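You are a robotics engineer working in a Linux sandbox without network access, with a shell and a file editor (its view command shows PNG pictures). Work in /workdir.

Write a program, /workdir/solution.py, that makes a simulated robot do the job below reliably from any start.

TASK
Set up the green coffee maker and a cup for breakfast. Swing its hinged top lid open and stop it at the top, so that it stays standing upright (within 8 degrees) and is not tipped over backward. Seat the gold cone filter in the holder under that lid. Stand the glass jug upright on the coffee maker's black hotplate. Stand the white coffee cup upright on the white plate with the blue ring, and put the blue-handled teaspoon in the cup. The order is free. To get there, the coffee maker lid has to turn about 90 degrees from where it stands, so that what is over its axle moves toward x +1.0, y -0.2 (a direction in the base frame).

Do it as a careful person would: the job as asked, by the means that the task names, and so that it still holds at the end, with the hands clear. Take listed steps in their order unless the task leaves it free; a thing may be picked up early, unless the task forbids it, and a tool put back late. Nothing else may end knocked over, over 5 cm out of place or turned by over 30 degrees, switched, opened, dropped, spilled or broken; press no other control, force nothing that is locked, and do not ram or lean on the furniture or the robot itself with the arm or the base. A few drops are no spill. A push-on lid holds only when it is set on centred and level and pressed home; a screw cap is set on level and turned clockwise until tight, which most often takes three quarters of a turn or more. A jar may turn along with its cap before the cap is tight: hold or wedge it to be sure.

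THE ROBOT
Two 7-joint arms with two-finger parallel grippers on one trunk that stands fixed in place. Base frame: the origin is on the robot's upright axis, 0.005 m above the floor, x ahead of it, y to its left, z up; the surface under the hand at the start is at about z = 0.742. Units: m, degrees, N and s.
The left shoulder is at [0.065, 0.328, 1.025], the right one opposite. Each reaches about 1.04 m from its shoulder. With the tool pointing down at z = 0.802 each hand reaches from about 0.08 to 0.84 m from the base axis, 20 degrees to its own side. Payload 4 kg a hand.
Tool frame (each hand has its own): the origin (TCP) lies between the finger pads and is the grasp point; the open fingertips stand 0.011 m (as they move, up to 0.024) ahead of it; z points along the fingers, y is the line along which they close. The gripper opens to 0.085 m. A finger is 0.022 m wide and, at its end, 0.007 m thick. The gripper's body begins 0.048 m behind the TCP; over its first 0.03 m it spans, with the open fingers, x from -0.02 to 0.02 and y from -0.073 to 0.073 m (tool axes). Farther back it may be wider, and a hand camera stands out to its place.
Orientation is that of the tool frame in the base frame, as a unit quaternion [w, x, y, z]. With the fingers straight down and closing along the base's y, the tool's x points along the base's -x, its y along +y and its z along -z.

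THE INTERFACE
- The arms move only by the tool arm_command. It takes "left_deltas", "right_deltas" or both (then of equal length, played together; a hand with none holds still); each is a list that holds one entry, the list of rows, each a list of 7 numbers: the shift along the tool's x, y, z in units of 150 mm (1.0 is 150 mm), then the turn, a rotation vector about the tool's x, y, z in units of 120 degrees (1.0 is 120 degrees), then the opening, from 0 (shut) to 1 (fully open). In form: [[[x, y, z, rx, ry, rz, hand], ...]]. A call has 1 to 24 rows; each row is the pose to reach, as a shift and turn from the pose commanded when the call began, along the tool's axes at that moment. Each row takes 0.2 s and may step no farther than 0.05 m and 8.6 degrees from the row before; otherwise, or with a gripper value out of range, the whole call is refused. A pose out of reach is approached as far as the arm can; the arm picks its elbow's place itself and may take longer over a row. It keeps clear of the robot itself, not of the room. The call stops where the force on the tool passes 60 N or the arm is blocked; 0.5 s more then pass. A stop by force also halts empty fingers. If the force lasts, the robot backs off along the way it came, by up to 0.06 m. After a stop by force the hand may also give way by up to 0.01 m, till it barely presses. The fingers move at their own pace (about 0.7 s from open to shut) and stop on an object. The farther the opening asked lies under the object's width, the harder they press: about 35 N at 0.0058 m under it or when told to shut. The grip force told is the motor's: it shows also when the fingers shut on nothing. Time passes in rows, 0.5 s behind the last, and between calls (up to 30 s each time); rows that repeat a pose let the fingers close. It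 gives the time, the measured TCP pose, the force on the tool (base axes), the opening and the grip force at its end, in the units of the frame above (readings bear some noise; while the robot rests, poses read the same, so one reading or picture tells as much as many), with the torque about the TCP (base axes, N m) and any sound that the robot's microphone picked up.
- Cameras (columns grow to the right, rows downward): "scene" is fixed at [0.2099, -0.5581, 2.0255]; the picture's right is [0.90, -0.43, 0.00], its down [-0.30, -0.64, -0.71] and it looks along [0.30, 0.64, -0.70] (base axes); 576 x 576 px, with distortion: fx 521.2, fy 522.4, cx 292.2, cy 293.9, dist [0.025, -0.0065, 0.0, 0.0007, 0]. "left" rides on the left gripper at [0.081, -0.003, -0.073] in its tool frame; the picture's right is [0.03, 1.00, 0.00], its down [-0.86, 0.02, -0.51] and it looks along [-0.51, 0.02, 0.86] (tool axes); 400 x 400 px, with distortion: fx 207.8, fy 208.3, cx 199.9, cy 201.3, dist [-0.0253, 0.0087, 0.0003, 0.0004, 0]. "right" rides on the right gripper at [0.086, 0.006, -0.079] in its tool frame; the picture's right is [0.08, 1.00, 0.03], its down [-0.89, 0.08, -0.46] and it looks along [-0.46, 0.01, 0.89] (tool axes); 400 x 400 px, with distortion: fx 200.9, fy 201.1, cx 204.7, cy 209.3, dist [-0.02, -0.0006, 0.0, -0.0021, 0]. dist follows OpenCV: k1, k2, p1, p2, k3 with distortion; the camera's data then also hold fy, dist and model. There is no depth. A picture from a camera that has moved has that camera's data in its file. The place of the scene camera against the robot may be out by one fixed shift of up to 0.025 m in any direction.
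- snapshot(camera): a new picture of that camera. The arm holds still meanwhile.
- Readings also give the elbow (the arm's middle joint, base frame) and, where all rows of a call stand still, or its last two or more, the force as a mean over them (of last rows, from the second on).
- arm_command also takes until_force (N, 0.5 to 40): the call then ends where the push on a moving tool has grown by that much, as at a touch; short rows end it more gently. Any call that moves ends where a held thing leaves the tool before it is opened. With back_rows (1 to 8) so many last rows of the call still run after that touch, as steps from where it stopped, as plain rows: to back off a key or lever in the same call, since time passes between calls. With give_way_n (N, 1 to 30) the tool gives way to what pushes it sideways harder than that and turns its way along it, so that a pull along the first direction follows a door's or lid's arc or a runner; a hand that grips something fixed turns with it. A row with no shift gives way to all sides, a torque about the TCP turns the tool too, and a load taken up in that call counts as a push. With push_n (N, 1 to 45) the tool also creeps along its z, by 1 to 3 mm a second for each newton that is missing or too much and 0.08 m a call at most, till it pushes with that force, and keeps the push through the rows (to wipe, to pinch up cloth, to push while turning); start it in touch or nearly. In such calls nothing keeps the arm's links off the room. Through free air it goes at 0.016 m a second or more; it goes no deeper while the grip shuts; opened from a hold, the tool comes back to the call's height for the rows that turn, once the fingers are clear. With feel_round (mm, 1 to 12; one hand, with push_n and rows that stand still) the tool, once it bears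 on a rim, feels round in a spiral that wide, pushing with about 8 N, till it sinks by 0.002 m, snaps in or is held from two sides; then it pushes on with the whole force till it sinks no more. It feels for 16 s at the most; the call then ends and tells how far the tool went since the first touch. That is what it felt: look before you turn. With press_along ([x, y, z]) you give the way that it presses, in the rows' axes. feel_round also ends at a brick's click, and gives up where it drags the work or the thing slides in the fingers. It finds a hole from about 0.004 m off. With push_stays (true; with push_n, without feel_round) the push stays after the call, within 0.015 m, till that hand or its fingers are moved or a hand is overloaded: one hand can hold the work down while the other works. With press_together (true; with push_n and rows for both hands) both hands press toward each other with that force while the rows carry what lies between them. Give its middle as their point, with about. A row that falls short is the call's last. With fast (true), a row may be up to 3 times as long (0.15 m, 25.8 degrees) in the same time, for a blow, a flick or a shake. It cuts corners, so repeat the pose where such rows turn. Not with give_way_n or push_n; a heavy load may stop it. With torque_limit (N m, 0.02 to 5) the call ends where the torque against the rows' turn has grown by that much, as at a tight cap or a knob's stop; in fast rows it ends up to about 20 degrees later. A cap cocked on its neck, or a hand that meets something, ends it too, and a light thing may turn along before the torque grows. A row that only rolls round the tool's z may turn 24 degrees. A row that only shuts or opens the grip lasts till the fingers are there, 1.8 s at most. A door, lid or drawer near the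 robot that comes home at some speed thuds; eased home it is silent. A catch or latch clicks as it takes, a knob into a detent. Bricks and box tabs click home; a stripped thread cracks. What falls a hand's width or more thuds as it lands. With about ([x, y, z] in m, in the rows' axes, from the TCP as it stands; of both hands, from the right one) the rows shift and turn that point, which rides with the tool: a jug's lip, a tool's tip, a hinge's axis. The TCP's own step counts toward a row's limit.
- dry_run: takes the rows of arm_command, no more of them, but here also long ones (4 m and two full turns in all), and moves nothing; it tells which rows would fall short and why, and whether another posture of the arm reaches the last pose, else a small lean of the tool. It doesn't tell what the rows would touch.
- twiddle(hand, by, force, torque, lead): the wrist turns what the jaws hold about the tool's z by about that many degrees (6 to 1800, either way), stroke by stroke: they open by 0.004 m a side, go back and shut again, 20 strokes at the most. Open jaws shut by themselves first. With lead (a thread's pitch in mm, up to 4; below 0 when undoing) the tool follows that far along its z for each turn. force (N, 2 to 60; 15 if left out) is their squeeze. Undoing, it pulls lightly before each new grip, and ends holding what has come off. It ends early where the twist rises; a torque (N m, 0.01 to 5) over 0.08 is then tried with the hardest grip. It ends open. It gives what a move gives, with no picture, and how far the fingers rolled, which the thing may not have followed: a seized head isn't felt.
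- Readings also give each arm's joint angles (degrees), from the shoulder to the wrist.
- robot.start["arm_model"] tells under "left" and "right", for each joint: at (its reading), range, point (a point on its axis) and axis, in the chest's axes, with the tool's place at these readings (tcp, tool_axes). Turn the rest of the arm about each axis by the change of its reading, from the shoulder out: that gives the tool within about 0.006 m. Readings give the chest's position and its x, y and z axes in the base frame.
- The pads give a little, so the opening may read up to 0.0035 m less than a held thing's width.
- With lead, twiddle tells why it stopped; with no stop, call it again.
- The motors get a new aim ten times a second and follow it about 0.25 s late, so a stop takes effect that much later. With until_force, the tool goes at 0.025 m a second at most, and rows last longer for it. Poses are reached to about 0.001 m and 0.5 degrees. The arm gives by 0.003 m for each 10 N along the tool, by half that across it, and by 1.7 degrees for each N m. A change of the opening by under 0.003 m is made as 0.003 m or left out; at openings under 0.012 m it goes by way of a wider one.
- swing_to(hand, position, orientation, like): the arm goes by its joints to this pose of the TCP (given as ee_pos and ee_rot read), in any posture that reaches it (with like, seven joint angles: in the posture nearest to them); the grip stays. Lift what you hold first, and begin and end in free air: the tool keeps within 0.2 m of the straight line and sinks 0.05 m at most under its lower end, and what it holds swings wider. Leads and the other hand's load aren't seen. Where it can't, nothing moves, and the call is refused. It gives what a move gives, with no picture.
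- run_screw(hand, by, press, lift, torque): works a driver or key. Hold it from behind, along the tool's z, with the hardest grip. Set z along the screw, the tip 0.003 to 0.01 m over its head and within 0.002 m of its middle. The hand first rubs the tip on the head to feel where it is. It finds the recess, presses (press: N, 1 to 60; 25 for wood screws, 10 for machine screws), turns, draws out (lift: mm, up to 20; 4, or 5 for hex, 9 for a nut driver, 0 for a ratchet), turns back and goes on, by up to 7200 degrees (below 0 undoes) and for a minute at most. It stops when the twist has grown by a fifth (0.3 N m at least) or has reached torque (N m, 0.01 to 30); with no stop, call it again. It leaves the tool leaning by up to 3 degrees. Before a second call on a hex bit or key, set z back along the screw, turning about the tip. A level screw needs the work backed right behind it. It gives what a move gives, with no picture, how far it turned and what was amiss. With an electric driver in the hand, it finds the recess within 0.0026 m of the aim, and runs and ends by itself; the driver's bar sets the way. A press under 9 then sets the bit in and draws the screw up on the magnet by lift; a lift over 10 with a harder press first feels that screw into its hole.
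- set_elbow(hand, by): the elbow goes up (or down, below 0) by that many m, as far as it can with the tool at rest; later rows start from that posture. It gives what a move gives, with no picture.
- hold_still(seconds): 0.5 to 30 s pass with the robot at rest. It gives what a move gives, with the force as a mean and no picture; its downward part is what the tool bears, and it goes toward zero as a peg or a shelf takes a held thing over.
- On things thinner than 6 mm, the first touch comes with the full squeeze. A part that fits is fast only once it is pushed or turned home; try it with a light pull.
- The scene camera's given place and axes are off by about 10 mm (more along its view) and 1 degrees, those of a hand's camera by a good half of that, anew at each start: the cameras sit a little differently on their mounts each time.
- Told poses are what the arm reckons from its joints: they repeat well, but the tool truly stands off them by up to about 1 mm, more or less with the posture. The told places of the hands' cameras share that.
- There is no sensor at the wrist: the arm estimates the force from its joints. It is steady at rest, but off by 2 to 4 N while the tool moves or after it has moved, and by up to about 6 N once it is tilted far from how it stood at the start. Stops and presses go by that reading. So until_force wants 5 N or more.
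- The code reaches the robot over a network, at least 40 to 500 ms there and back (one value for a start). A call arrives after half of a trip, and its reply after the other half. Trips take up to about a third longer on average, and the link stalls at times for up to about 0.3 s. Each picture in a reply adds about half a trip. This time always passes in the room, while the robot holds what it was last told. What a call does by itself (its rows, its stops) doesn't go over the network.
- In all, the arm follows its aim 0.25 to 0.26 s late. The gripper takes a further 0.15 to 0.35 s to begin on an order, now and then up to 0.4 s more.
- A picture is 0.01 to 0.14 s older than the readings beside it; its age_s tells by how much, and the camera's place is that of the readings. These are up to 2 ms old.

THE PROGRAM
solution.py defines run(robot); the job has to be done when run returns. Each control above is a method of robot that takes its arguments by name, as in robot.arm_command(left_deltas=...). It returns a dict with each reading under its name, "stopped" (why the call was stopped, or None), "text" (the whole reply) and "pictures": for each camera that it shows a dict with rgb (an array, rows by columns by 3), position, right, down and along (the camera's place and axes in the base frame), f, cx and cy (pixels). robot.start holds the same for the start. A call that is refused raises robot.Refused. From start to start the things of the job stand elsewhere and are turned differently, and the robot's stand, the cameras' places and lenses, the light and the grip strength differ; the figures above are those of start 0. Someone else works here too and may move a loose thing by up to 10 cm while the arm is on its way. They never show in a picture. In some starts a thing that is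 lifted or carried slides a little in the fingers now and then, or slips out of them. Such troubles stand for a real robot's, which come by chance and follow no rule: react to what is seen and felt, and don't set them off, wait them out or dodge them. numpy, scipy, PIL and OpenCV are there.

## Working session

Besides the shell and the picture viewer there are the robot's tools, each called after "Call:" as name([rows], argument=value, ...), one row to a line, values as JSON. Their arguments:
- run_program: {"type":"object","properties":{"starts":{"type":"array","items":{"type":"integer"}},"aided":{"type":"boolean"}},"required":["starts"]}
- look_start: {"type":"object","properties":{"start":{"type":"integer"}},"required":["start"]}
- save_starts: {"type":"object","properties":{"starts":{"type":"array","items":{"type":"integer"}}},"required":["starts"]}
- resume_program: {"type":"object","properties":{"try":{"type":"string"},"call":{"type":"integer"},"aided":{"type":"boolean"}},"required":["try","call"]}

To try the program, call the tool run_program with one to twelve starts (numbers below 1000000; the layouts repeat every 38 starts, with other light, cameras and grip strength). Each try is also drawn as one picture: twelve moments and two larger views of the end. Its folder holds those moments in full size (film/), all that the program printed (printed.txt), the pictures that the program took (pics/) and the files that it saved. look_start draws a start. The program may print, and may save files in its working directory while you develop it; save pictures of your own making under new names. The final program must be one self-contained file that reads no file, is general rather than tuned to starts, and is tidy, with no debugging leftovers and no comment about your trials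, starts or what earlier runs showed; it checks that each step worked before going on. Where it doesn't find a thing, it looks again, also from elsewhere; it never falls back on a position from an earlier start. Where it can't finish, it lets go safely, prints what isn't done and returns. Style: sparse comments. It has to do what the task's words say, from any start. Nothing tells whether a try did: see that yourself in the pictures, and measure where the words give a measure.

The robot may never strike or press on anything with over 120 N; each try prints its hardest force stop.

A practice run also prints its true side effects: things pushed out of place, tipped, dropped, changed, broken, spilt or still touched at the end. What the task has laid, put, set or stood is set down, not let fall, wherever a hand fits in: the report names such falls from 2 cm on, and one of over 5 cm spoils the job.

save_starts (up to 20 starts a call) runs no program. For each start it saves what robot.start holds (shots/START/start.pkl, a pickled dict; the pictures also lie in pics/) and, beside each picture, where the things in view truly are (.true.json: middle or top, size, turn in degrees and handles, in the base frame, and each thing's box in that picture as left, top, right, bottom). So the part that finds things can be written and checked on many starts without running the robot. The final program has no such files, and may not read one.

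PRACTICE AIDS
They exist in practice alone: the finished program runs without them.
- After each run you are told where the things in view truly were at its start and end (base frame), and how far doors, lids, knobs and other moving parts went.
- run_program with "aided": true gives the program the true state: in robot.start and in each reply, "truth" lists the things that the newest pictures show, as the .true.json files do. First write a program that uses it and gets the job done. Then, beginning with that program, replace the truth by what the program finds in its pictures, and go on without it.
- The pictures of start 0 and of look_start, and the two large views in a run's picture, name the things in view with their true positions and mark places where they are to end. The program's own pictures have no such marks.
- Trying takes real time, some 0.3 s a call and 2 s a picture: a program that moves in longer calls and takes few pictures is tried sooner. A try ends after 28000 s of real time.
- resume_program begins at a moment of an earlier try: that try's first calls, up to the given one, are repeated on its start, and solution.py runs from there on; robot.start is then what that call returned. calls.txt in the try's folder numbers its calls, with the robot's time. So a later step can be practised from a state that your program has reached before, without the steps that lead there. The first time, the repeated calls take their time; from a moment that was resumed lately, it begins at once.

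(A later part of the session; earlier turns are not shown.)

Call:
run_program(starts=[69,71,74,53,61], aided=true)

```text
start 69: the program ran to its end; ended at 1101 s after 690 calls; force stops 0; side effects: coffee jug tipped; picture: runs/017_start69/film.png
truly, at the start (base frame, m): coffee maker lid middle [0.666, 0.142, 1.212], turned to -0.0 degrees (shut 0.0, open 100.0); coffee filter middle [0.38, -0.104, 0.952], turned 174.0 degrees; coffee jug middle [0.437, 0.257, 0.968], turned -13.0 degrees; coffee maker hotplate top [0.617, 0.144, 0.928], turned -93.0 degrees; coffee cup middle [0.636, -0.038, 0.925], turned 107.0 degrees; side plate middle [0.392, 0.08, 0.908], turned -111.0 degrees; teaspoon middle [0.671, -0.144, 0.902], turned -8.0 degrees; coffee cup1 top [0.64, -0.05, 0.902], turned 107.0 degrees; hob plus key middle [0.358, 0.459, 0.87], slid to -0.0 (shut 0.0, open 0.002); hob minus key middle [0.356, 0.509, 0.87], slid to -0.0 (shut 0.0, open 0.002); coffee maker switch middle [0.535, 0.096, 0.914], turned to -10.0 degrees (shut -10.0, open 10.0); small front ring key middle [0.354, 0.598, 0.87], slid to -0.0 (shut 0.0, open 0.002); coffee maker middle [0.666, 0.142, 1.051], turned -93.0 degrees; oven temperature dial middle [0.289, 0.493, 0.766], turned to 0.0 degrees (shut 0.0, open 300.0); tap spout middle [0.749, -0.461, 0.991], turned to 0.0 degrees (shut -20.0, open 75.0)
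truly, at the end (base frame, m): coffee maker lid middle [0.814, 0.214, 1.34], turned to 99.8 degrees (shut 0.0, open 100.0); coffee filter middle [0.614, 0.159, 1.144], turned -174.0 degrees; coffee jug middle [0.5, 0.525, 0.918], turned -178.0 degrees; coffee maker hotplate top [0.617, 0.158, 0.928], turned -74.0 degrees; coffee cup middle [0.391, 0.093, 0.933], turned 92.0 degrees; side plate middle [0.392, 0.08, 0.908], turned -111.0 degrees; teaspoon middle [0.368, 0.094, 0.961], turned -35.0 degrees; coffee cup1 top [0.392, 0.08, 0.91], turned 92.0 degrees; hob plus key middle [0.358, 0.459, 0.87], slid to -0.0 (shut 0.0, open 0.002); hob minus key middle [0.356, 0.509, 0.87], slid to -0.0 (shut 0.0, open 0.002)
truly, parts that move: coffee maker lid turns from 0 (shut) to 100 (open) degrees: -0 at the start, -0 to 99.8 on the way, 99.8 at the end; hob plus key slides from 0 (shut) to 2 (open) mm: -0 at the start, -0 to -0 on the way, -0 at the end; hob minus key slides from 0 (shut) to 2 (open) mm: -0 at the start, -0 to -0 on the way, -0 at the end; coffee maker switch turns from -10 (shut) to 10 (open) degrees: -10 at the start, -10 to -10 on the way, -10 at the end; small front ring key slides from 0 (shut) to 2 (open) mm: -0 at the start, -0 to -0 on the way, -0 at the end; oven temperature dial turns from 0 (shut) to 300 (open) degrees: 0 at the start, 0 to 0 on the way, 0 at the end; tap spout turns from -20 (shut) to 75 (open) degrees: 0 at the start, 0 to 0 on the way, 0 at the end; large back ring key slides from 0 (shut) to 2 (open) mm: -0 at the start, -0 to -0 on the way, -0 at the end
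142 REFUSED [ 45. -20.  19. 119. -10. -11.  36.] [ 44.   8. -17. 113. -35. -55.  45.]
217 filter: dropped for the test
384 cup: the jug has been moved
420 cup: dropped for the test
496 spoon: dropped for the test
601 REFUSED [ 47. -25.  18.  98.  -7.  27.  35.] [ 42.   3.   1.  89. -24. -14.  47.]
609 jug: it is no longer as it was
681 jug: it does not go into its place
779 jug: the jug is not made out
859 lid: it is tipped over backward
938 jug: the jug is not made out
1018 lid: it is tipped over backward
1101 Not done: the jug is to stand on the hotplate; the lid is to stand upright

start 71: the program ran to its end; ended at 1054 s after 610 calls; force stops 0; side effects: none; picture: runs/017_start71/film.png
truly, at the start (base frame, m): coffee maker lid middle [0.698, 0.102, 1.221], turned to -0.0 degrees (shut 0.0, open 100.0); coffee filter middle [0.425, -0.169, 0.962], turned 66.0 degrees; coffee jug middle [0.466, 0.219, 0.977], turned -8.0 degrees; coffee maker hotplate top [0.649, 0.101, 0.938], turned -90.0 degrees; coffee cup middle [0.691, -0.051, 0.937], turned -8.0 degrees; side plate middle [0.42, 0.043, 0.919], turned 9.0 degrees; teaspoon middle [0.645, -0.162, 0.912], turned -178.0 degrees; coffee cup1 top [0.676, -0.049, 0.912], turned -8.0 degrees; hob plus key middle [0.374, 0.403, 0.88], slid to -0.0 (shut 0.0, open 0.002); hob minus key middle [0.371, 0.453, 0.88], slid to -0.0 (shut 0.0, open 0.002); small front ring key middle [0.364, 0.542, 0.88], slid to -0.0 (shut 0.0, open 0.002); large back ring key middle [0.36, 0.603, 0.88], slid to -0.0 (shut 0.0, open 0.002); oven temperature dial middle [0.304, 0.434, 0.776], turned to 0.0 degrees (shut 0.0, open 300.0); coffee maker switch middle [0.569, 0.049, 0.923], turned to -10.0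 degrees (shut -10.0, open 10.0); small back ring key middle [0.356, 0.665, 0.88], slid to -0.0 (shut 0.0, open 0.002); coffee maker middle [0.698, 0.101, 1.06], turned -90.0 degrees
truly, at the end (base frame, m): coffee maker lid middle [0.83, 0.102, 1.352], turned to 89.7 degrees (shut 0.0, open 100.0); coffee filter middle [0.556, -0.043, 0.952], turned 110.0 degrees; coffee jug middle [0.635, 0.123, 1.007], turned 120.0 degrees; coffee maker hotplate top [0.649, 0.101, 0.938], turned -90.0 degrees; coffee cup middle [0.676, -0.083, 0.937], turned 57.0 degrees; side plate middle [0.42, 0.043, 0.919], turned 9.0 degrees; teaspoon middle [0.645, -0.162, 0.912], turned -178.0 degrees; coffee cup1 top [0.668, -0.095, 0.912], turned 57.0 degrees; hob plus key middle [0.374, 0.403, 0.88], slid to -0.0 (shut 0.0, open 0.002); hob minus key middle [0.371, 0.453, 0.88], slid to -0.0 (shut 0.0, open 0.002)
truly, parts that move: coffee maker lid turns from 0 (shut) to 100 (open) degrees: -0 at the start, -0 to 89.7 on the way, 89.7 at the end; hob plus key slides from 0 (shut) to 2 (open) mm: -0 at the start, -0 to -0 on the way, -0 at the end; hob minus key slides from 0 (shut) to 2 (open) mm: -0 at the start, -0 to -0 on the way, -0 at the end; small front ring key slides from 0 (shut) to 2 (open) mm: -0 at the start, -0 to -0 on the way, -0 at the end; large back ring key slides from 0 (shut) to 2 (open) mm: -0 at the start, -0 to -0 on the way, -0 at the end; oven temperature dial turns from 0 (shut) to 300 (open) degrees: 0 at the start, 0 to 0 on the way, 0 at the end; coffee maker switch turns from -10 (shut) to 10 (open) degrees: -10 at the start, -10 to -10 on the way, -10 at the end; small back ring key slides from 0 (shut) to 2 (open) mm: -0 at the start, -0 to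 -0 on the way, -0 at the end
230 filter: dropped for the test
235 filter: no hand can take it from where it is
389 cup: there is no way on from here
516 filter: no hand can take it from where it is
539 cup: the cup has been moved
771 filter: no hand can take it from where it is
1052 Not done: the filter is to sit in its holder; the cup is to stand on the plate; the spoon is to be in the cup

start 74: the program ran to its end; ended at 715 s after 378 calls; force stops 0; side effects: none; picture: runs/017_start74/film.png
truly, at the start (base frame, m): coffee maker lid middle [0.644, 0.088, 1.216], turned to -0.0 degrees (shut 0.0, open 100.0); coffee filter middle [0.371, -0.144, 0.956], turned 81.0 degrees; coffee jug middle [0.4, 0.253, 0.972], turned -11.0 degrees; coffee maker hotplate top [0.595, 0.096, 0.932], turned -99.0 degrees; coffee cup middle [0.606, -0.068, 0.928], turned 69.0 degrees; side plate middle [0.383, 0.072, 0.912], turned -78.0 degrees; teaspoon middle [0.577, -0.177, 0.906], turned -173.0 degrees; coffee cup1 top [0.602, -0.08, 0.906], turned 69.0 degrees; hob plus key middle [0.373, 0.437, 0.875], slid to -0.0 (shut 0.0, open 0.002); hob minus key middle [0.377, 0.487, 0.875], slid to -0.0 (shut 0.0, open 0.002); small front ring key middle [0.385, 0.576, 0.875], slid to -0.0 (shut 0.0, open 0.002); tap spout middle [0.659, -0.521, 0.995], turned to 0.0 degrees (shut -20.0, open 75.0); coffee maker switch middle [0.508, 0.057, 0.918], turned to -10.0 degrees (shut -10.0, open 10.0); oven temperature dial middle [0.309, 0.479, 0.77], turned to 0.0 degrees (shut 0.0, open 300.0); large back ring key middle [0.391, 0.637, 0.875], slid to -0.0 (shut 0.0, open 0.002); coffee maker middle [0.644, 0.088, 1.055], turned -99.0 degrees
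truly, at the end (base frame, m): coffee maker lid middle [0.775, 0.067, 1.346], turned to 89.8 degrees (shut 0.0, open 100.0); coffee filter middle [0.595, 0.096, 1.148], turned -45.0 degrees; coffee jug middle [0.58, 0.118, 1.002], turned 126.0 degrees; coffee maker hotplate top [0.595, 0.096, 0.932], turned -99.0 degrees; coffee cup middle [0.395, 0.07, 0.936], turned 3.0 degrees; side plate middle [0.383, 0.072, 0.912], turned -78.0 degrees; teaspoon middle [0.472, 0.033, 0.906], turned -114.0 degrees; coffee cup1 top [0.382, 0.069, 0.914], turned 3.0 degrees; hob plus key middle [0.373, 0.437, 0.875], slid to -0.0 (shut 0.0, open 0.002); hob minus key middle [0.377, 0.487, 0.875], slid to -0.0 (shut 0.0, open 0.002); tap spout middle [0.659, -0.521, 0.995], turned to 0.0 degrees (shut -20.0, open 75.0)
truly, parts that move: coffee maker lid turns from 0 (shut) to 100 (open) degrees: -0 at the start, -0 to 89.8 on the way, 89.8 at the end; hob plus key slides from 0 (shut) to 2 (open) mm: -0 at the start, -0 to -0 on the way, -0 at the end; hob minus key slides from 0 (shut) to 2 (open) mm: -0 at the start, -0 to -0 on the way, -0 at the end; small front ring key slides from 0 (shut) to 2 (open) mm: -0 at the start, -0 to -0 on the way, -0 at the end; tap spout turns from -20 (shut) to 75 (open) degrees: 0 at the start, 0 to 0 on the way, 0 at the end; coffee maker switch turns from -10 (shut) to 10 (open) degrees: -10 at the start, -10 to -9.9 on the way, -10 at the end; oven temperature dial turns from 0 (shut) to 300 (open) degrees: 0 at the start, 0 to 0 on the way, 0 at the end; large back ring key slides from 0 (shut) to 2 (open) mm: -0 at the start, -0 to -0 on the way, -0 at the end
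174 REFUSED [ 52. -31.  15. 109.  -7.  20.  28.] [ 47.  -7.  -5. 111. -29. -28.  39.]
238 filter: the filter has been moved
277 filter: dropped for the test
498 cup: dropped for the test
528 cup: it is no longer as it was
687 spoon: dropped for the test
698 spoon: no hand can take it from where it is
698 spoon: no hand can take it from where it is
698 spoon: no hand can take it from where it is
698 Not done: the spoon is to be in the cup

start 53: the program ran to its end; ended at 541 s after 371 calls; force stops 0; side effects: none; picture: runs/017_start53/film.png
truly, at the start (base frame, m): coffee maker lid middle [0.675, 0.019, 1.213], turned to -0.0 degrees (shut 0.0, open 100.0); coffee filter middle [0.429, -0.193, 0.954], turned 71.0 degrees; coffee jug middle [0.448, 0.17, 0.969], turned -2.0 degrees; coffee maker hotplate top [0.626, 0.027, 0.93], turned -99.0 degrees; coffee cup middle [0.612, -0.132, 0.926], turned -85.0 degrees; side plate middle [0.398, -0.012, 0.91], turned 178.0 degrees; teaspoon middle [0.653, -0.222, 0.903], turned 12.0 degrees; hob plus key middle [0.406, 0.37, 0.872], slid to -0.0 (shut 0.0, open 0.002); hob minus key middle [0.41, 0.42, 0.872], slid to -0.0 (shut 0.0, open 0.002); small front ring key middle [0.419, 0.508, 0.872], slid to -0.0 (shut 0.0, open 0.002); large back ring key middle [0.425, 0.57, 0.872], slid to -0.0 (shut 0.0, open 0.002); oven temperature dial middle [0.342, 0.412, 0.768], turned to 0.0 degrees (shut 0.0, open 300.0); small back ring key middle [0.431, 0.632, 0.872], slid to -0.0 (shut 0.0, open 0.002); coffee maker switch middle [0.539, -0.011, 0.915], turned to -10.0 degrees (shut -10.0, open 10.0); tap spout middle [0.686, -0.589, 0.992], turned to 0.0 degrees (shut -20.0, open 75.0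); large front ring key middle [0.437, 0.694, 0.872], slid to -0.0 (shut 0.0, open 0.002)
truly, at the end (base frame, m): coffee maker lid middle [0.805, -0.003, 1.343], turned to 89.5 degrees (shut 0.0, open 100.0); coffee filter middle [0.63, 0.026, 1.146], turned -165.0 degrees; coffee jug middle [0.613, 0.046, 0.999], turned 126.0 degrees; coffee maker hotplate top [0.626, 0.027, 0.93], turned -99.0 degrees; coffee cup middle [0.397, -0.026, 0.934], turned -96.0 degrees; side plate middle [0.398, -0.012, 0.91], turned 178.0 degrees; teaspoon middle [0.373, 0.002, 0.963], turned -32.0 degrees; coffee cup1 top [0.399, -0.013, 0.911], turned -96.0 degrees; hob plus key middle [0.406, 0.37, 0.872], slid to -0.0 (shut 0.0, open 0.002); small front ring key middle [0.419, 0.508, 0.872], slid to -0.0 (shut 0.0, open 0.002)
truly, parts that move: coffee maker lid turns from 0 (shut) to 100 (open) degrees: -0 at the start, -0 to 89.5 on the way, 89.5 at the end; hob plus key slides from 0 (shut) to 2 (open) mm: -0 at the start, -0 to -0 on the way, -0 at the end; hob minus key slides from 0 (shut) to 2 (open) mm: -0 at the start, -0 to -0 on the way, -0 at the end; small front ring key slides from 0 (shut) to 2 (open) mm: -0 at the start, -0 to -0 on the way, -0 at the end; large back ring key slides from 0 (shut) to 2 (open) mm: -0 at the start, -0 to -0 on the way, -0 at the end; oven temperature dial turns from 0 (shut) to 300 (open) degrees: 0 at the start, 0 to 0 on the way, 0 at the end; small back ring key slides from 0 (shut) to 2 (open) mm: -0 at the start, -0 to -0 on the way, -0 at the end; coffee maker switch turns from -10 (shut) to 10 (open) degrees: -10 at the start, -10 to -10 on the way, -10 at the end
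68 jug: the jug has been moved
271 filter: dropped for the test
285 filter: it is no longer as it was
420 cup: dropped for the test
489 spoon: dropped for the test
541 All done.

start 61: the program ran to its end; ended at 286 s after 173 calls; force stops 0; side effects: none; picture: runs/017_start61/film.png
truly, at the start (base frame, m): coffee maker lid middle [0.652, 0.155, 1.205], turned to -0.0 degrees (shut 0.0, open 100.0); coffee filter middle [0.427, -0.106, 0.946], turned -101.0 degrees; coffee jug middle [0.395, 0.257, 0.961], turned -13.0 degrees; coffee maker hotplate top [0.603, 0.153, 0.922], turned -89.0 degrees; coffee cup middle [0.636, -0.007, 0.92], turned -11.0 degrees; side plate middle [0.377, 0.082, 0.903], turned 20.0 degrees; teaspoon middle [0.59, -0.093, 0.896], turned -2.0 degrees; coffee cup1 top [0.622, -0.004, 0.896], turned -11.0 degrees; hob plus key middle [0.323, 0.449, 0.864], slid to -0.0 (shut 0.0, open 0.002); hob minus key middle [0.318, 0.499, 0.864], slid to -0.0 (shut 0.0, open 0.002); coffee maker switch middle [0.524, 0.1, 0.907], turned to -10.0 degrees (shut -10.0, open 10.0); small front ring key middle [0.31, 0.588, 0.864], slid to -0.0 (shut 0.0, open 0.002); coffee maker middle [0.652, 0.154, 1.044], turned -89.0 degrees; oven temperature dial middle [0.252, 0.479, 0.76], turned to 0.0 degrees (shut 0.0, open 300.0); large back ring key middle [0.305, 0.65, 0.864], slid to -0.0 (shut 0.0, open 0.002); tap spout middle [0.775, -0.442, 0.984], turned to 0.0 degrees (shut -20.0, open 75.0)
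truly, at the end (base frame, m): coffee maker lid middle [0.784, 0.157, 1.335], turned to 89.6 degrees (shut 0.0, open 100.0); coffee filter middle [0.529, -0.006, 0.936], turned -58.0 degrees; coffee jug middle [0.586, 0.175, 0.991], turned 121.0 degrees; coffee maker hotplate top [0.603, 0.153, 0.922], turned -89.0 degrees; coffee cup middle [0.636, -0.007, 0.92], turned -11.0 degrees; side plate middle [0.377, 0.082, 0.903], turned 20.0 degrees; teaspoon middle [0.59, -0.093, 0.896], turned -2.0 degrees; coffee cup1 top [0.622, -0.004, 0.896], turned -11.0 degrees; hob plus key middle [0.323, 0.449, 0.864], slid to -0.0 (shut 0.0, open 0.002); hob minus key middle [0.318, 0.499, 0.864], slid to -0.0 (shut 0.0, open 0.002)
truly, parts that move: coffee maker lid turns from 0 (shut) to 100 (open) degrees: -0 at the start, -0 to 89.6 on the way, 89.6 at the end; hob plus key slides from 0 (shut) to 2 (open) mm: -0 at the start, -0 to -0 on the way, -0 at the end; hob minus key slides from 0 (shut) to 2 (open) mm: -0 at the start, -0 to -0 on the way, -0 at the end; coffee maker switch turns from -10 (shut) to 10 (open) degrees: -10 at the start, -10 to -10 on the way, -10 at the end; small front ring key slides from 0 (shut) to 2 (open) mm: -0 at the start, -0 to -0 on the way, -0 at the end; oven temperature dial turns from 0 (shut) to 300 (open) degrees: 0 at the start, 0 to 0 on the way, 0 at the end; large back ring key slides from 0 (shut) to 2 (open) mm: -0 at the start, -0 to -0 on the way, -0 at the end; tap spout turns from -20 (shut) to 75 (open) degrees: 0 at the start, 0 to 0 on the way, 0 at the end
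116 jug: it has slipped out of the fingers
236 filter: dropped for the test
242 filter: no hand can take it from where it is
242 cup: no hand can take it from where it is
242 filter: no hand can take it from where it is
242 cup: no hand can take it from where it is
242 filter: no hand can take it from where it is
242 cup: no hand can take it from where it is
242 Not done: the filter is to sit in its holder; the cup is to stand on the plate; the spoon is to be in the cup
```

```bash
cd /workdir/dev && wc -l src/* && cat build.sh && cat src/a_head* src/c_kin* src/f_body*
```

```text
   68 src/a_head.py
  158 src/b_cam.py
  161 src/c_kin.py
   81 src/d_things.py
   82 src/e1_looks.py
  229 src/e2_find.py
  286 src/f_body.py
  190 src/g_plans.py
  110 src/h_scene.py
  266 src/i_job.py
 1631 total
#!/bin/bash
cd /workdir/dev
if [ "$1" = final ]; then cat src/*.py | grep -v '# DEV' > ../solution.py; else cat src/*.py tail.py $1 > ../solution.py; fi
python -m py_compile ../solution.py && wc -l ../solution.py; rm -rf ../__pycache__
"""Sets up the coffee maker (lid, filter, jug) and a cup with a spoon on the plate."""
import collections
import contextlib
import functools
import itertools
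from types import SimpleNamespace as Thing

import cv2
import numpy as np
from scipy.optimize import least_squares
from scipy.spatial import cKDTree
from scipy.spatial.transform import Rotation as Rot

UP = np.array([0.0, 0.0, 1.0])
ORIGIN = (np.zeros(3), np.eye(3))
HANDS = ("left", "right")
CAMERAS = (*HANDS, "scene")
FULL_OPEN = 0.085
HOVER = 0.065


class Failed(Exception):
    """A step has gone wrong."""


class Stuck(Failed):
    """A step cannot be begun as things stand."""


def unit(v):
    return np.asarray(v, float) / np.linalg.norm(v)


def heading(deg):
    a = np.radians(deg)
    return np.stack([np.cos(a), np.sin(a), np.zeros_like(a)], -1)


def bearing(v):
    return float(np.degrees(np.arctan2(v[1], v[0])))


def wrap(deg, period=360.0):
    return (deg + period / 2) % period - period / 2


def at(xy, z):
    return np.array([xy[0], xy[1], z])


def apart(a, b):
    return float(np.hypot(a[0] - b[0], a[1] - b[1]))


def turn(axis, deg):
    return cv2.Rodrigues(unit(axis) * np.radians(deg))[0]


def rotvec(R):
    return Rot.from_matrix(R).as_rotvec()


def tool_frame(azimuth, lean, roll=0.0):
    """Fingers lean from straight down toward the azimuth; without roll the camera is on top."""
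    h = heading(azimuth)
    s, c = np.sin(np.radians(lean)), np.cos(np.radians(lean))
    z, x = h * s - UP * c, h * c + UP * s
    return np.column_stack([x, np.cross(z, x), z]) @ turn(UP, roll)


# ---------------------------------------------------------------- arm and room models

def between(start, poses, step, degrees):
    """Poses in small steps from start through all the given ones."""
    path = []
    for (p0, R0), (p1, R1) in zip([start] + poses, poses):
        swing = rotvec(R0.T @ R1)
        count = int(max(np.linalg.norm(p1 - p0) / step, np.degrees(np.linalg.norm(swing)) / degrees)) + 1
        path += [(p0 + (p1 - p0) * t, R0 @ cv2.Rodrigues(swing * t)[0]) for t in np.arange(1, count + 1) / count]
    return path


def compose(a, b):
    return a[0] + a[1] @ b[0], a[1] @ b[1]


def inverse(a):
    return -a[1].T @ a[0], a[1].T


def differs(a, b, distance, degrees):
    return np.linalg.norm(a[0] - b[0]) > distance or np.degrees(np.linalg.norm(rotvec(a[1].T @ b[1]))) > degrees


def shifted(pose, shift):
    return pose[0] + shift, pose[1]


def backed(pose, distance):
    return shifted(pose, -distance * pose[1][:, 2])


class Arm:
    SEEDS = np.radians([[0, -10, 0, 100, 0, 60, 0], [45, -30, 35, 105, 0, 55, 10], [100, -45, 75, 95, 10, 70, 50],
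                        [-40, 35, -60, 80, 10, 60, 40], [-30, 20, 0, 70, 0, 50, 0], [-45, -25, -40, 105, 0, 55, -30],
                        [0, 5, 0, 90, 120, -70, -90], [0, 5, 0, 90, -120, -70, 90]])

    def __init__(self, model, chest, chest_axes):
        to_base = np.array(chest_axes, float).T
        self.home = np.radians(model["at"])
        self.limits = np.radians(model["range"])
        self.points = chest + np.array(model["point"]) @ to_base.T
        self.axes = np.array([unit(to_base @ a) for a in model["axis"]])
        self.links = np.diff(np.vstack([self.points, chest + to_base @ model["tcp"]]), axis=0)
        self.tool_axes = Rot.from_matrix(to_base @ np.array(model["tool_axes"]).T).as_matrix()

    def forward(self, q):
        """Tool pose, joint places and joint axes."""
        R, p = np.eye(3), self.points[0]
        joints, axes = np.empty((7, 3)), np.empty((7, 3))
        for i, change in enumerate(self.axes * (q - self.home)[:, None]):
            joints[i], axes[i] = p, R @ self.axes[i]
            R = R @ cv2.Rodrigues(change)[0]
            p = p + R @ self.links[i]
        return (p, R @ self.tool_axes), joints, axes

    def settle(self, q, pose, rounds):
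        """Least joint motion from q to the pose, as the arm's own controller goes."""
        for _ in range(rounds):
            (p, R), joints, axes = self.forward(q)
            error = np.concatenate([pose[0] - p, cv2.Rodrigues(pose[1] @ R.T)[0].ravel()])
            if np.abs(error).max() < 3e-4:
                return q
            J = np.hstack([np.cross(axes, p - joints), axes]).T
            change = J.T @ np.linalg.solve(J @ J.T + 1e-5 * np.eye(6), error)
            q = q + change / max(1.0, np.abs(change).max() / 0.5)
        return None

    def slack(self, q):
        """Degrees left to the nearest joint limit, counting a nearly straight elbow as one."""
        return np.degrees(min((q - self.limits[:, 0]).min(), (self.limits[:, 1] - q).min(), q[3] - 0.3))

    def may_reach(self, pose):
        return 0.26 < np.linalg.norm(backed(pose, 0.31)[0] - self.points[1]) < 0.725

    def postures(self, pose, near):
        found = []
        for seed in [near, *self.SEEDS]:
            q = self.settle(seed, pose, 25)
            if q is not None:
                q = wrap(q, 2 * np.pi)
                if self.slack(q) > 6 and all(np.abs(q - other).max() > 0.25 for other in found):
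                    found.append(q)
        return sorted(found, key=lambda q: np.linalg.norm(q - near) - 0.04 * min(self.slack(q), 30))

    def follow(self, q, poses, spare):
        """The postures on a straight way through the poses, or None if it leaves less than the spare degrees."""
        track = [q]
        for pose in between(self.forward(q)[0], poses, 0.02, 5):
            q = self.settle(q, pose, 6)
            if q is None or self.slack(q) < spare or np.abs(q - track[-1]).max() > 0.3:
                return None
            track.append(q)
        return track


def hand_balls(width):
    """Balls (x, y, z, radius) that cover the hand in the tool frame; the pads come first."""
    tip, gap = fingertip(width), width / 2
    balls = [(x, side * (gap + 0.004), tip - back, 0.004)
             for side in (-1, 1) for x in (-0.007, 0.007) for back in (0.004, 0.017, 0.03)]
    for side in (-1, 1):
        balls += [(0, side * (gap + 0.012), tip - 0.047, 0.017), (0, side * (0.035 + 0.6 * gap), -0.042, 0.016),
                  (0, side * (0.053 + 0.2 * gap), -0.066, 0.015), (0, side * (0.04 + 0.45 * gap), -0.088, 0.016),
                  (0, side * 0.018, -0.068, 0.022), (0.064, side * 0.03, -0.161, 0.021)]
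    balls += [(0, 0, -0.1, 0.033), (0, 0, -0.13, 0.042), (0, 0, -0.17, 0.042), (0, 0, -0.21, 0.044),
              (0, 0, -0.26, 0.055), (0, 0, -0.31, 0.07), (0.085, 0, -0.102, 0.026), (0.055, 0, -0.118, 0.013),
              (-0.043, 0, -0.099, 0.02), (-0.043, 0, -0.115, 0.02)]
    return np.array(balls)


PADS = 12


def placed(balls, pose):
    return np.column_stack([pose[0] + balls[:, :3] @ pose[1].T, balls[:, 3]])


def link_balls(joints):
    t = np.linspace(0.2, 1, 6)[:, None]
    centres = np.vstack([joints[1] + (joints[3] - joints[1]) * t, joints[3] + (joints[5] - joints[3]) * t])
    return np.column_stack([centres, np.full(len(centres), 0.068)])


def box(pose, low, high):
    middle, half = (np.array(high) + low) / 2, (np.array(high) - low) / 2

    def distance(points):
        out = np.abs((points - pose[0]) @ pose[1] - middle) - half
        return np.linalg.norm(np.maximum(out, 0), axis=1) + np.minimum(out.max(1), 0)
    return distance


def cone(pose, low, high, low_radius, high_radius):
    def distance(points):
        x, y, z = ((points - pose[0]) @ pose[1]).T
        side = np.hypot(x, y) - np.interp(z, [low, high], [low_radius, high_radius])
        end = np.maximum(low - z, z - high)
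        return np.hypot(np.maximum(side, 0), np.maximum(end, 0)) + np.minimum(np.maximum(side, end), 0)
    return distance


def ring(pose, z, radius, thickness):
    def distance(points):
        local = (points - pose[0]) @ pose[1]
        return np.hypot(np.hypot(local[:, 0], local[:, 1]) - radius, local[:, 2] - z) - thickness
    return distance


def joined(a, b):
    return lambda points: np.minimum(a(points), b(points))


def cloud(balls):
    return lambda points: (np.linalg.norm(points[:, None] - balls[:, :3], axis=2) - balls[:, 3]).min(1)


def clearance(balls, solids):
    return min((solid(balls[:, :3]) - balls[:, 3]).min() for solid in solids)


# ---------------------------------------------------------------- moving the robot

class Body:
    def __init__(self, robot):
        self.robot, self.reading = robot, robot.start
        chest = np.array(robot.start["chest position"])
        self.arms = {h: Arm(robot.start["arm_model"][h], chest, robot.start["chest axes"]) for h in HANDS}
        self.opening = {h: self.width(h) for h in HANDS}
        self.cameras = {name: Thing(name=name, mount=np.zeros(6), tint=None) for name in CAMERAS}

    def pose(self, hand):
        w, x, y, z = self.reading[hand + "_ee_rot"]
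        return np.array(self.reading[hand + "_ee_pos"], float), Rot.from_quat([x, y, z, w]).as_matrix()

    def joints(self, hand):
        return np.radians(self.reading[hand + "_joint angles"])

    def width(self, hand):
        return float(self.reading[hand + "_grip_width"])

    def balls(self, hand, q=None):
        pose, joints, _ = self.arms[hand].forward(self.joints(hand) if q is None else q)
        return np.vstack([placed(hand_balls(self.width(hand)), pose), link_balls(joints)])

    def view(self, camera, reply=None):
        view = View((reply or self.robot.snapshot(camera=camera))["pictures"][camera], self.cameras[camera])
        for hand in HANDS:
            if hand == camera:
                view.hide_fingers(self.pose(hand), self.width(hand))
            else:
                view.hide_balls(self.balls(hand))
        return view

    def send(self, hand, steps, **guard):
        opening = float(np.clip(self.opening[hand] / FULL_OPEN, 0, 1))
        rows = [[*map(float, step), opening] for step in steps]
        self.reading = self.robot.arm_command(**{hand + "_deltas": [rows]}, **guard)
        return self.reading["stopped"]

    def move(self, hand, poses, step=0.03, degrees=7, **guard):
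        """Straight through the poses; returns why it stopped short, or None."""
        path = between(self.pose(hand), poses, step, degrees)
        for first in range(0, len(path), 24):
            p0, R0 = self.pose(hand)
            if first and np.linalg.norm(p0 - path[first - 1][0]) > 0.012:
                return "fell short"
            steps = [[*(R0.T @ (p - p0) / 0.15), *(np.degrees(rotvec(R0.T @ R)) / 120)] for p, R in path[first:first + 24]]
            stopped = self.send(hand, steps, **guard)
            if stopped:
                return stopped
        return "fell short" if np.linalg.norm(self.pose(hand)[0] - path[-1][0]) > 0.012 else None

    def grip(self, hand, opening):
        self.opening[hand] = opening
        self.send(hand, np.zeros((4, 6)))
        return self.width(hand)

    def swing(self, hand, goal):
        """By the joints to a posture, in pieces short enough to keep to the checked way."""
        arm, start = self.arms[hand], self.joints(hand)
        count = int(np.abs(goal - start).max() / 0.9) + 1
        for piece in range(count):
            postures = [start + (goal - start) * (piece + t) / count for t in (0.25, 0.5, 0.75, 1)]
            poses = [arm.forward(q)[0] for q in postures]
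            x, y, z, w = Rot.from_matrix(poses[-1][1]).as_quat().tolist()
            try:
                self.reading = self.robot.swing_to(hand=hand, position=poses[-1][0].tolist(), orientation=[w, x, y, z],
                                                   like=np.degrees(postures[-1]).tolist())
                stopped = self.reading["stopped"]
            except self.robot.Refused:
                print('REFUSED', np.degrees(self.joints(hand)).round(), np.degrees(postures[-1]).round())  # DEV
                stopped = self.move(hand, poses, 0.04, 8)
            if stopped or (piece < count - 1 and np.abs(self.joints(hand) - postures[-1]).max() > 0.7):
                return False
        return True


class Planner:
    """Checks ways against the arm's limits and everything known to be in the room."""

    def __init__(self, body, scene):
        self.body, self.scene, self.things = body, scene, scene.things
        self.random, self.failures = np.random.default_rng(0), collections.Counter()

    def whim(self, name):
        """A cost that leads to other plans once the same step has failed repeatedly."""
        return self.random.uniform(0, max(self.failures[name] - 1, 0) * 1.5)

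    def solids(self, hand, skip=()):
        other = HANDS[hand == "left"]
        found = [cloud(self.body.balls(other)[PADS:] + [0, 0, 0, 0.03]),
                 box(ORIGIN, (-0.1, -0.06, 0), (0.03, 0.06, 2)), box(ORIGIN, (-0.15, -0.13, 1.43), (0.11, 0.13, 2))]
        for name, thing in self.things.items():
            found += [solid for part, solid in solids_of(name, thing).items() if name not in skip and (name, part) not in skip]
        return found

    def hand_room(self, hand, poses, width, solids):
        balls = np.array([placed(hand_balls(width), pose) for pose in poses])
        trunk = cone((self.body.arms[hand].points[1], np.eye(3)), -0.3, 0.07, 0.085, 0.085)
        above = balls[..., 2] - balls[..., 3] - self.scene.level
        return -1 if above.min() < -0.002 else min(above[:, PADS:].min(), clearance(balls.reshape(-1, 4), solids + [trunk]))

    def passes(self, hand, q, poses, solids, margin):
        """Whether the arm can go straight through the poses; plans are made with a margin of 1."""
        arm = self.body.arms[hand]
        postures = arm.follow(q, poses, 1 + 8 * margin)
        if postures is None:
            return False
        balls = np.vstack([link_balls(arm.forward(q)[1]) for q in postures[::-2]])
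        return min(clearance(balls, solids), (balls[:, 2] - balls[:, 3]).min() - self.scene.level) > 0.012 * margin - 0.004

    def entry(self, hand, poses, solids):
        """A posture at the first pose from which the arm can follow the others."""
        for q in self.body.arms[hand].postures(poses[0], self.body.joints(hand)):
            if self.passes(hand, q, poses[1:], solids, 1):
                return q
        return None

    def swing_room(self, hand, a, b, solids):
        """Least room on a swing, where less is asked for close to its ends."""
        arm, width = self.body.arms[hand], self.body.width(hand)
        count = int(np.abs(b - a).max() / 0.05) + 2
        states = [arm.forward(a + (b - a) * t) for t in np.linspace(0, 1, count)]
        tips = np.array([state[0][0] for state in states])
        wanted = np.minimum(0.02, 0.2 * np.minimum(*(np.linalg.norm(tips - tips[k], axis=1) for k in (0, -1))))
        balls = np.array([np.vstack([placed(hand_balls(width), pose), link_balls(joints)]) for pose, joints, _ in states])
        balls[..., 3] += wanted[:, None]
        balls = balls.reshape(-1, 4)
        own = self.hand_room(hand, [state[0] for state in states], width, [])
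        return min(own, clearance(balls, solids), (balls[:, 2] - balls[:, 3]).min() - self.scene.level)

    def way(self, hand, goal):
        """Postures to swing through to the goal, found by growing random paths from both ends."""
        arm, start, solids = self.body.arms[hand], self.body.joints(hand), self.solids(hand)
        least = min(0.0, *(self.swing_room(hand, q, q, solids) - 0.001 for q in (start, goal)))

        def is_free(a, b):
            return self.swing_room(hand, a, b, solids) >= (least if any(q is start or q is goal for q in (a, b)) else 0)

        def shortened(path):
            k = next((k for k in range(len(path) - 1, 1, -1) if is_free(path[0], path[k])), 1)
            return [path[k], *shortened(path[k:])] if len(path) > 1 else []

        if is_free(start, goal):
            return [goal]
        paths, others = [[start]], [[goal]]
        for spread in np.linspace(0.15, 0.6, 1500):
            paths, others = others, paths
            path = paths[self.random.integers(len(paths))]
            q = path[-1] + (others[0][0] - path[-1]) * self.random.uniform(0, 0.6) + self.random.normal(0, spread, 7)
            if arm.slack(q) > 5 and self.swing_room(hand, q, q, solids) > 0.025 and is_free(path[-1], q):
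                paths.append([*path, q])
                other = min(others, key=lambda other: np.linalg.norm(other[-1] - q))
                if is_free(q, other[-1]):
                    return shortened([*path, q, *other[::-1]][::1 if path[0] is start else -1])
        raise Failed(f"no free way for the {hand} arm")

    def travel(self, hand, goal):
        for _ in range(3):
            if np.abs(self.body.joints(hand) - goal).max() < 0.02:
                return
            if all(self.body.swing(hand, q) for q in self.way(hand, goal)):
                return
        raise Failed(f"the {hand} arm does not get through")

    def go(self, hand, pose):
        """Takes the hand to the pose if there is room for it; tells whether there was."""
        solids = self.solids(hand)
        if self.hand_room(hand, [pose], self.body.width(hand), solids) < 0.012:
            return False
        q = self.entry(hand, [pose], solids)
        if q is not None:
            self.travel(hand, q)
        return q is not None

    def load_passes(self, hand, name, route, margin):
        """Whether the carried thing keeps off everything but what it starts from and lands on."""
        start, load = self.things[name].pose, balls_of(name, self.things[name])
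        for poses, skip in (([start, *route.way, route.landing[0]], [name]), (route.landing, [name, *route.onto])):
            balls = np.vstack([placed(load, pose) for pose in between(poses[0], poses[1:], 0.02, 12)])
            for solid in self.solids(hand, skip):
                if clearance(balls, [solid]) < min(0, clearance(placed(load, start), [solid]) - 0.006) + 0.004 * margin:
                    return False
        return True

    def carry(self, name, grips, routes):
        """The cheapest hand, grip and route with which the thing can be taken and landed, or None."""
        options = []
        for hand in HANDS:
            beside = {part: self.solids(hand, [(name, part)]) for part in ("handle", "wall")}
            for grip in grips:
                take = compose(self.things[name].pose, grip.pose)
                reach = [backed(take, gap) for gap in (HOVER, HOVER / 2, 0)]
                room = self.hand_room(hand, reach, grip.opening, beside[grip.part]) if all(map(self.body.arms[hand].may_reach, reach)) else -1
                if room > 0.002:
                    cost = grip.cost + 300 * max(0.0, 0.014 - room) + self.whim(name)
                    options += [(cost + route.cost, hand, grip, take, room, k) for k, route in enumerate(routes)]
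        is_open = functools.cache(lambda hand, k: self.load_passes(hand, name, routes[k], 1))
        solids, tried = {hand: self.solids(hand, [name]) for hand in HANDS}, collections.Counter()
        for _, hand, grip, take, room, k in sorted(options, key=lambda option: option[0]):
            poses = [backed(take, HOVER), take, *tool_poses(routes[k], grip.pose)]
            if tried[hand, id(grip)] > 12 or not all(map(self.body.arms[hand].may_reach, poses)) or not is_open(hand, k):
                continue
            if self.hand_room(hand, between(poses[2], poses[3:], 0.025, 10), grip.opening, solids[hand]) > min(0.008, room - 0.001):
                posture = self.entry(hand, poses, solids[hand])
                if posture is not None:
                    return Thing(name=name, hand=hand, posture=posture, route=routes[k],
                                 grip=grip.pose, part=grip.part, opening=grip.opening, width=grip.width)
                tried[hand, id(grip)] += 1
        return None

    def to_place(self, name):
        thing, (grips, routes) = self.things[name], WAYS[name]
        return None if is_tipped(name, thing) else self.carry(name, grips(thing), routes(self.things))

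    def to_feet(self, name):
        thing = self.things[name]
        goals = standing_goals(name, thing, [at(middle_of(thing), self.scene.level)])
        return self.carry(name, turning_grips(name, thing), [route for goal in goals for route in turning_routes(thing, goal)])

    def supposing(self, name, pose, planning):
        thing = self.things[name]
        self.things[name] = Thing(pose=pose, size=thing.size)
        plan = planning(name)
        self.things[name] = thing
        return plan

    def to_handier(self, name):
        """A plan to stand the thing up, turn it or shift it toward a place where something has safely stood."""
        thing = self.things[name]
        here = at(middle_of(thing), self.scene.level)
        places = [here] + [here + (spot - here) * far / max(apart(spot, here), far) for far in (0.05, 0.12) for spot in self.scene.safe_spots]
        means = [(turning_grips(name, thing), standing_goals(name, thing, places), self.to_place)]
        if name == "spoon":
            means.append((pressing_grips(thing), [shifted(thing.pose, place - here) for place in places], self.to_place))
        else:
            means.append((rim_grips(name, thing), standing_goals(name, thing, places), self.to_place))
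        if is_tipped(name, thing):
            means.append((turning_grips(name, thing) + rim_grips(name, thing), lying_goals(thing, places), self.to_feet))
        first = None
        for grips, goals, sequel in means:
            for goal in goals:
                plan = differs(goal, thing.pose, 0.03, 15) and self.carry(name, grips, turning_routes(thing, goal))
                if plan and self.supposing(name, goal, sequel):
                    return plan
                first = first or plan
        return first

    def lift_lid(self):
        """The cheapest way to get the fingers under the lid's tab and raise it upright, or None."""
        angles = [self.scene.lid_angle - 2, *np.linspace(self.scene.lid_angle, 89, 19)]
        options = list(itertools.product(((90, 100), (82, 108)), (15, 25, 5), (("right", 1), ("left", -1))))
        for leans, azimuth, (hand, side) in sorted(options, key=lambda option: options.index(option) / 3 + self.whim("lid")):
            arc = lid_push(self.things["maker"], angles, side * azimuth, leans)
            poses = [backed(arc[0], HOVER), *arc, backed(arc[-1], HOVER)]
            if self.hand_room(hand, poses, 0, self.solids(hand, ["lid", ("maker", "rim")])) > 0:
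                posture = self.entry(hand, poses, self.solids(hand, ["lid"]))
                if posture is not None:
                    return Thing(name="lid", hand=hand, posture=posture, arc=arc, angle=angles[-1])
        return None

    def can_follow(self, plan, poses):
        return self.passes(plan.hand, self.body.joints(plan.hand), poses, self.solids(plan.hand, [plan.name]), 0)

    def onward(self, plan, routes):
        """The nearest landing that the thing in the hand can be taken to."""
        (p, R), solids = self.things[plan.name].pose, self.solids(plan.hand, [plan.name])

        def effort(route):
            return route.cost + 30 * np.linalg.norm(route.landing[0][0] - p) + 5 * np.linalg.norm(rotvec(R.T @ route.landing[0][1]))

        for route in sorted(routes, key=effort):
            route.way = []
            poses = tool_poses(route, plan.grip)
            path = between(self.body.pose(plan.hand), poses, 0.025, 10)
            is_open = self.hand_room(plan.hand, path, plan.opening, solids) > 0 and self.load_passes(plan.hand, plan.name, route, 0)
            if is_open and self.can_follow(plan, poses):
                return route
        raise Failed("there is no way on from here")


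def tool_poses(route, grip):
    poses = [compose(pose, grip) for pose in (*route.way, *route.landing)]
    return [*poses, backed(poses[-1], HOVER)]
```

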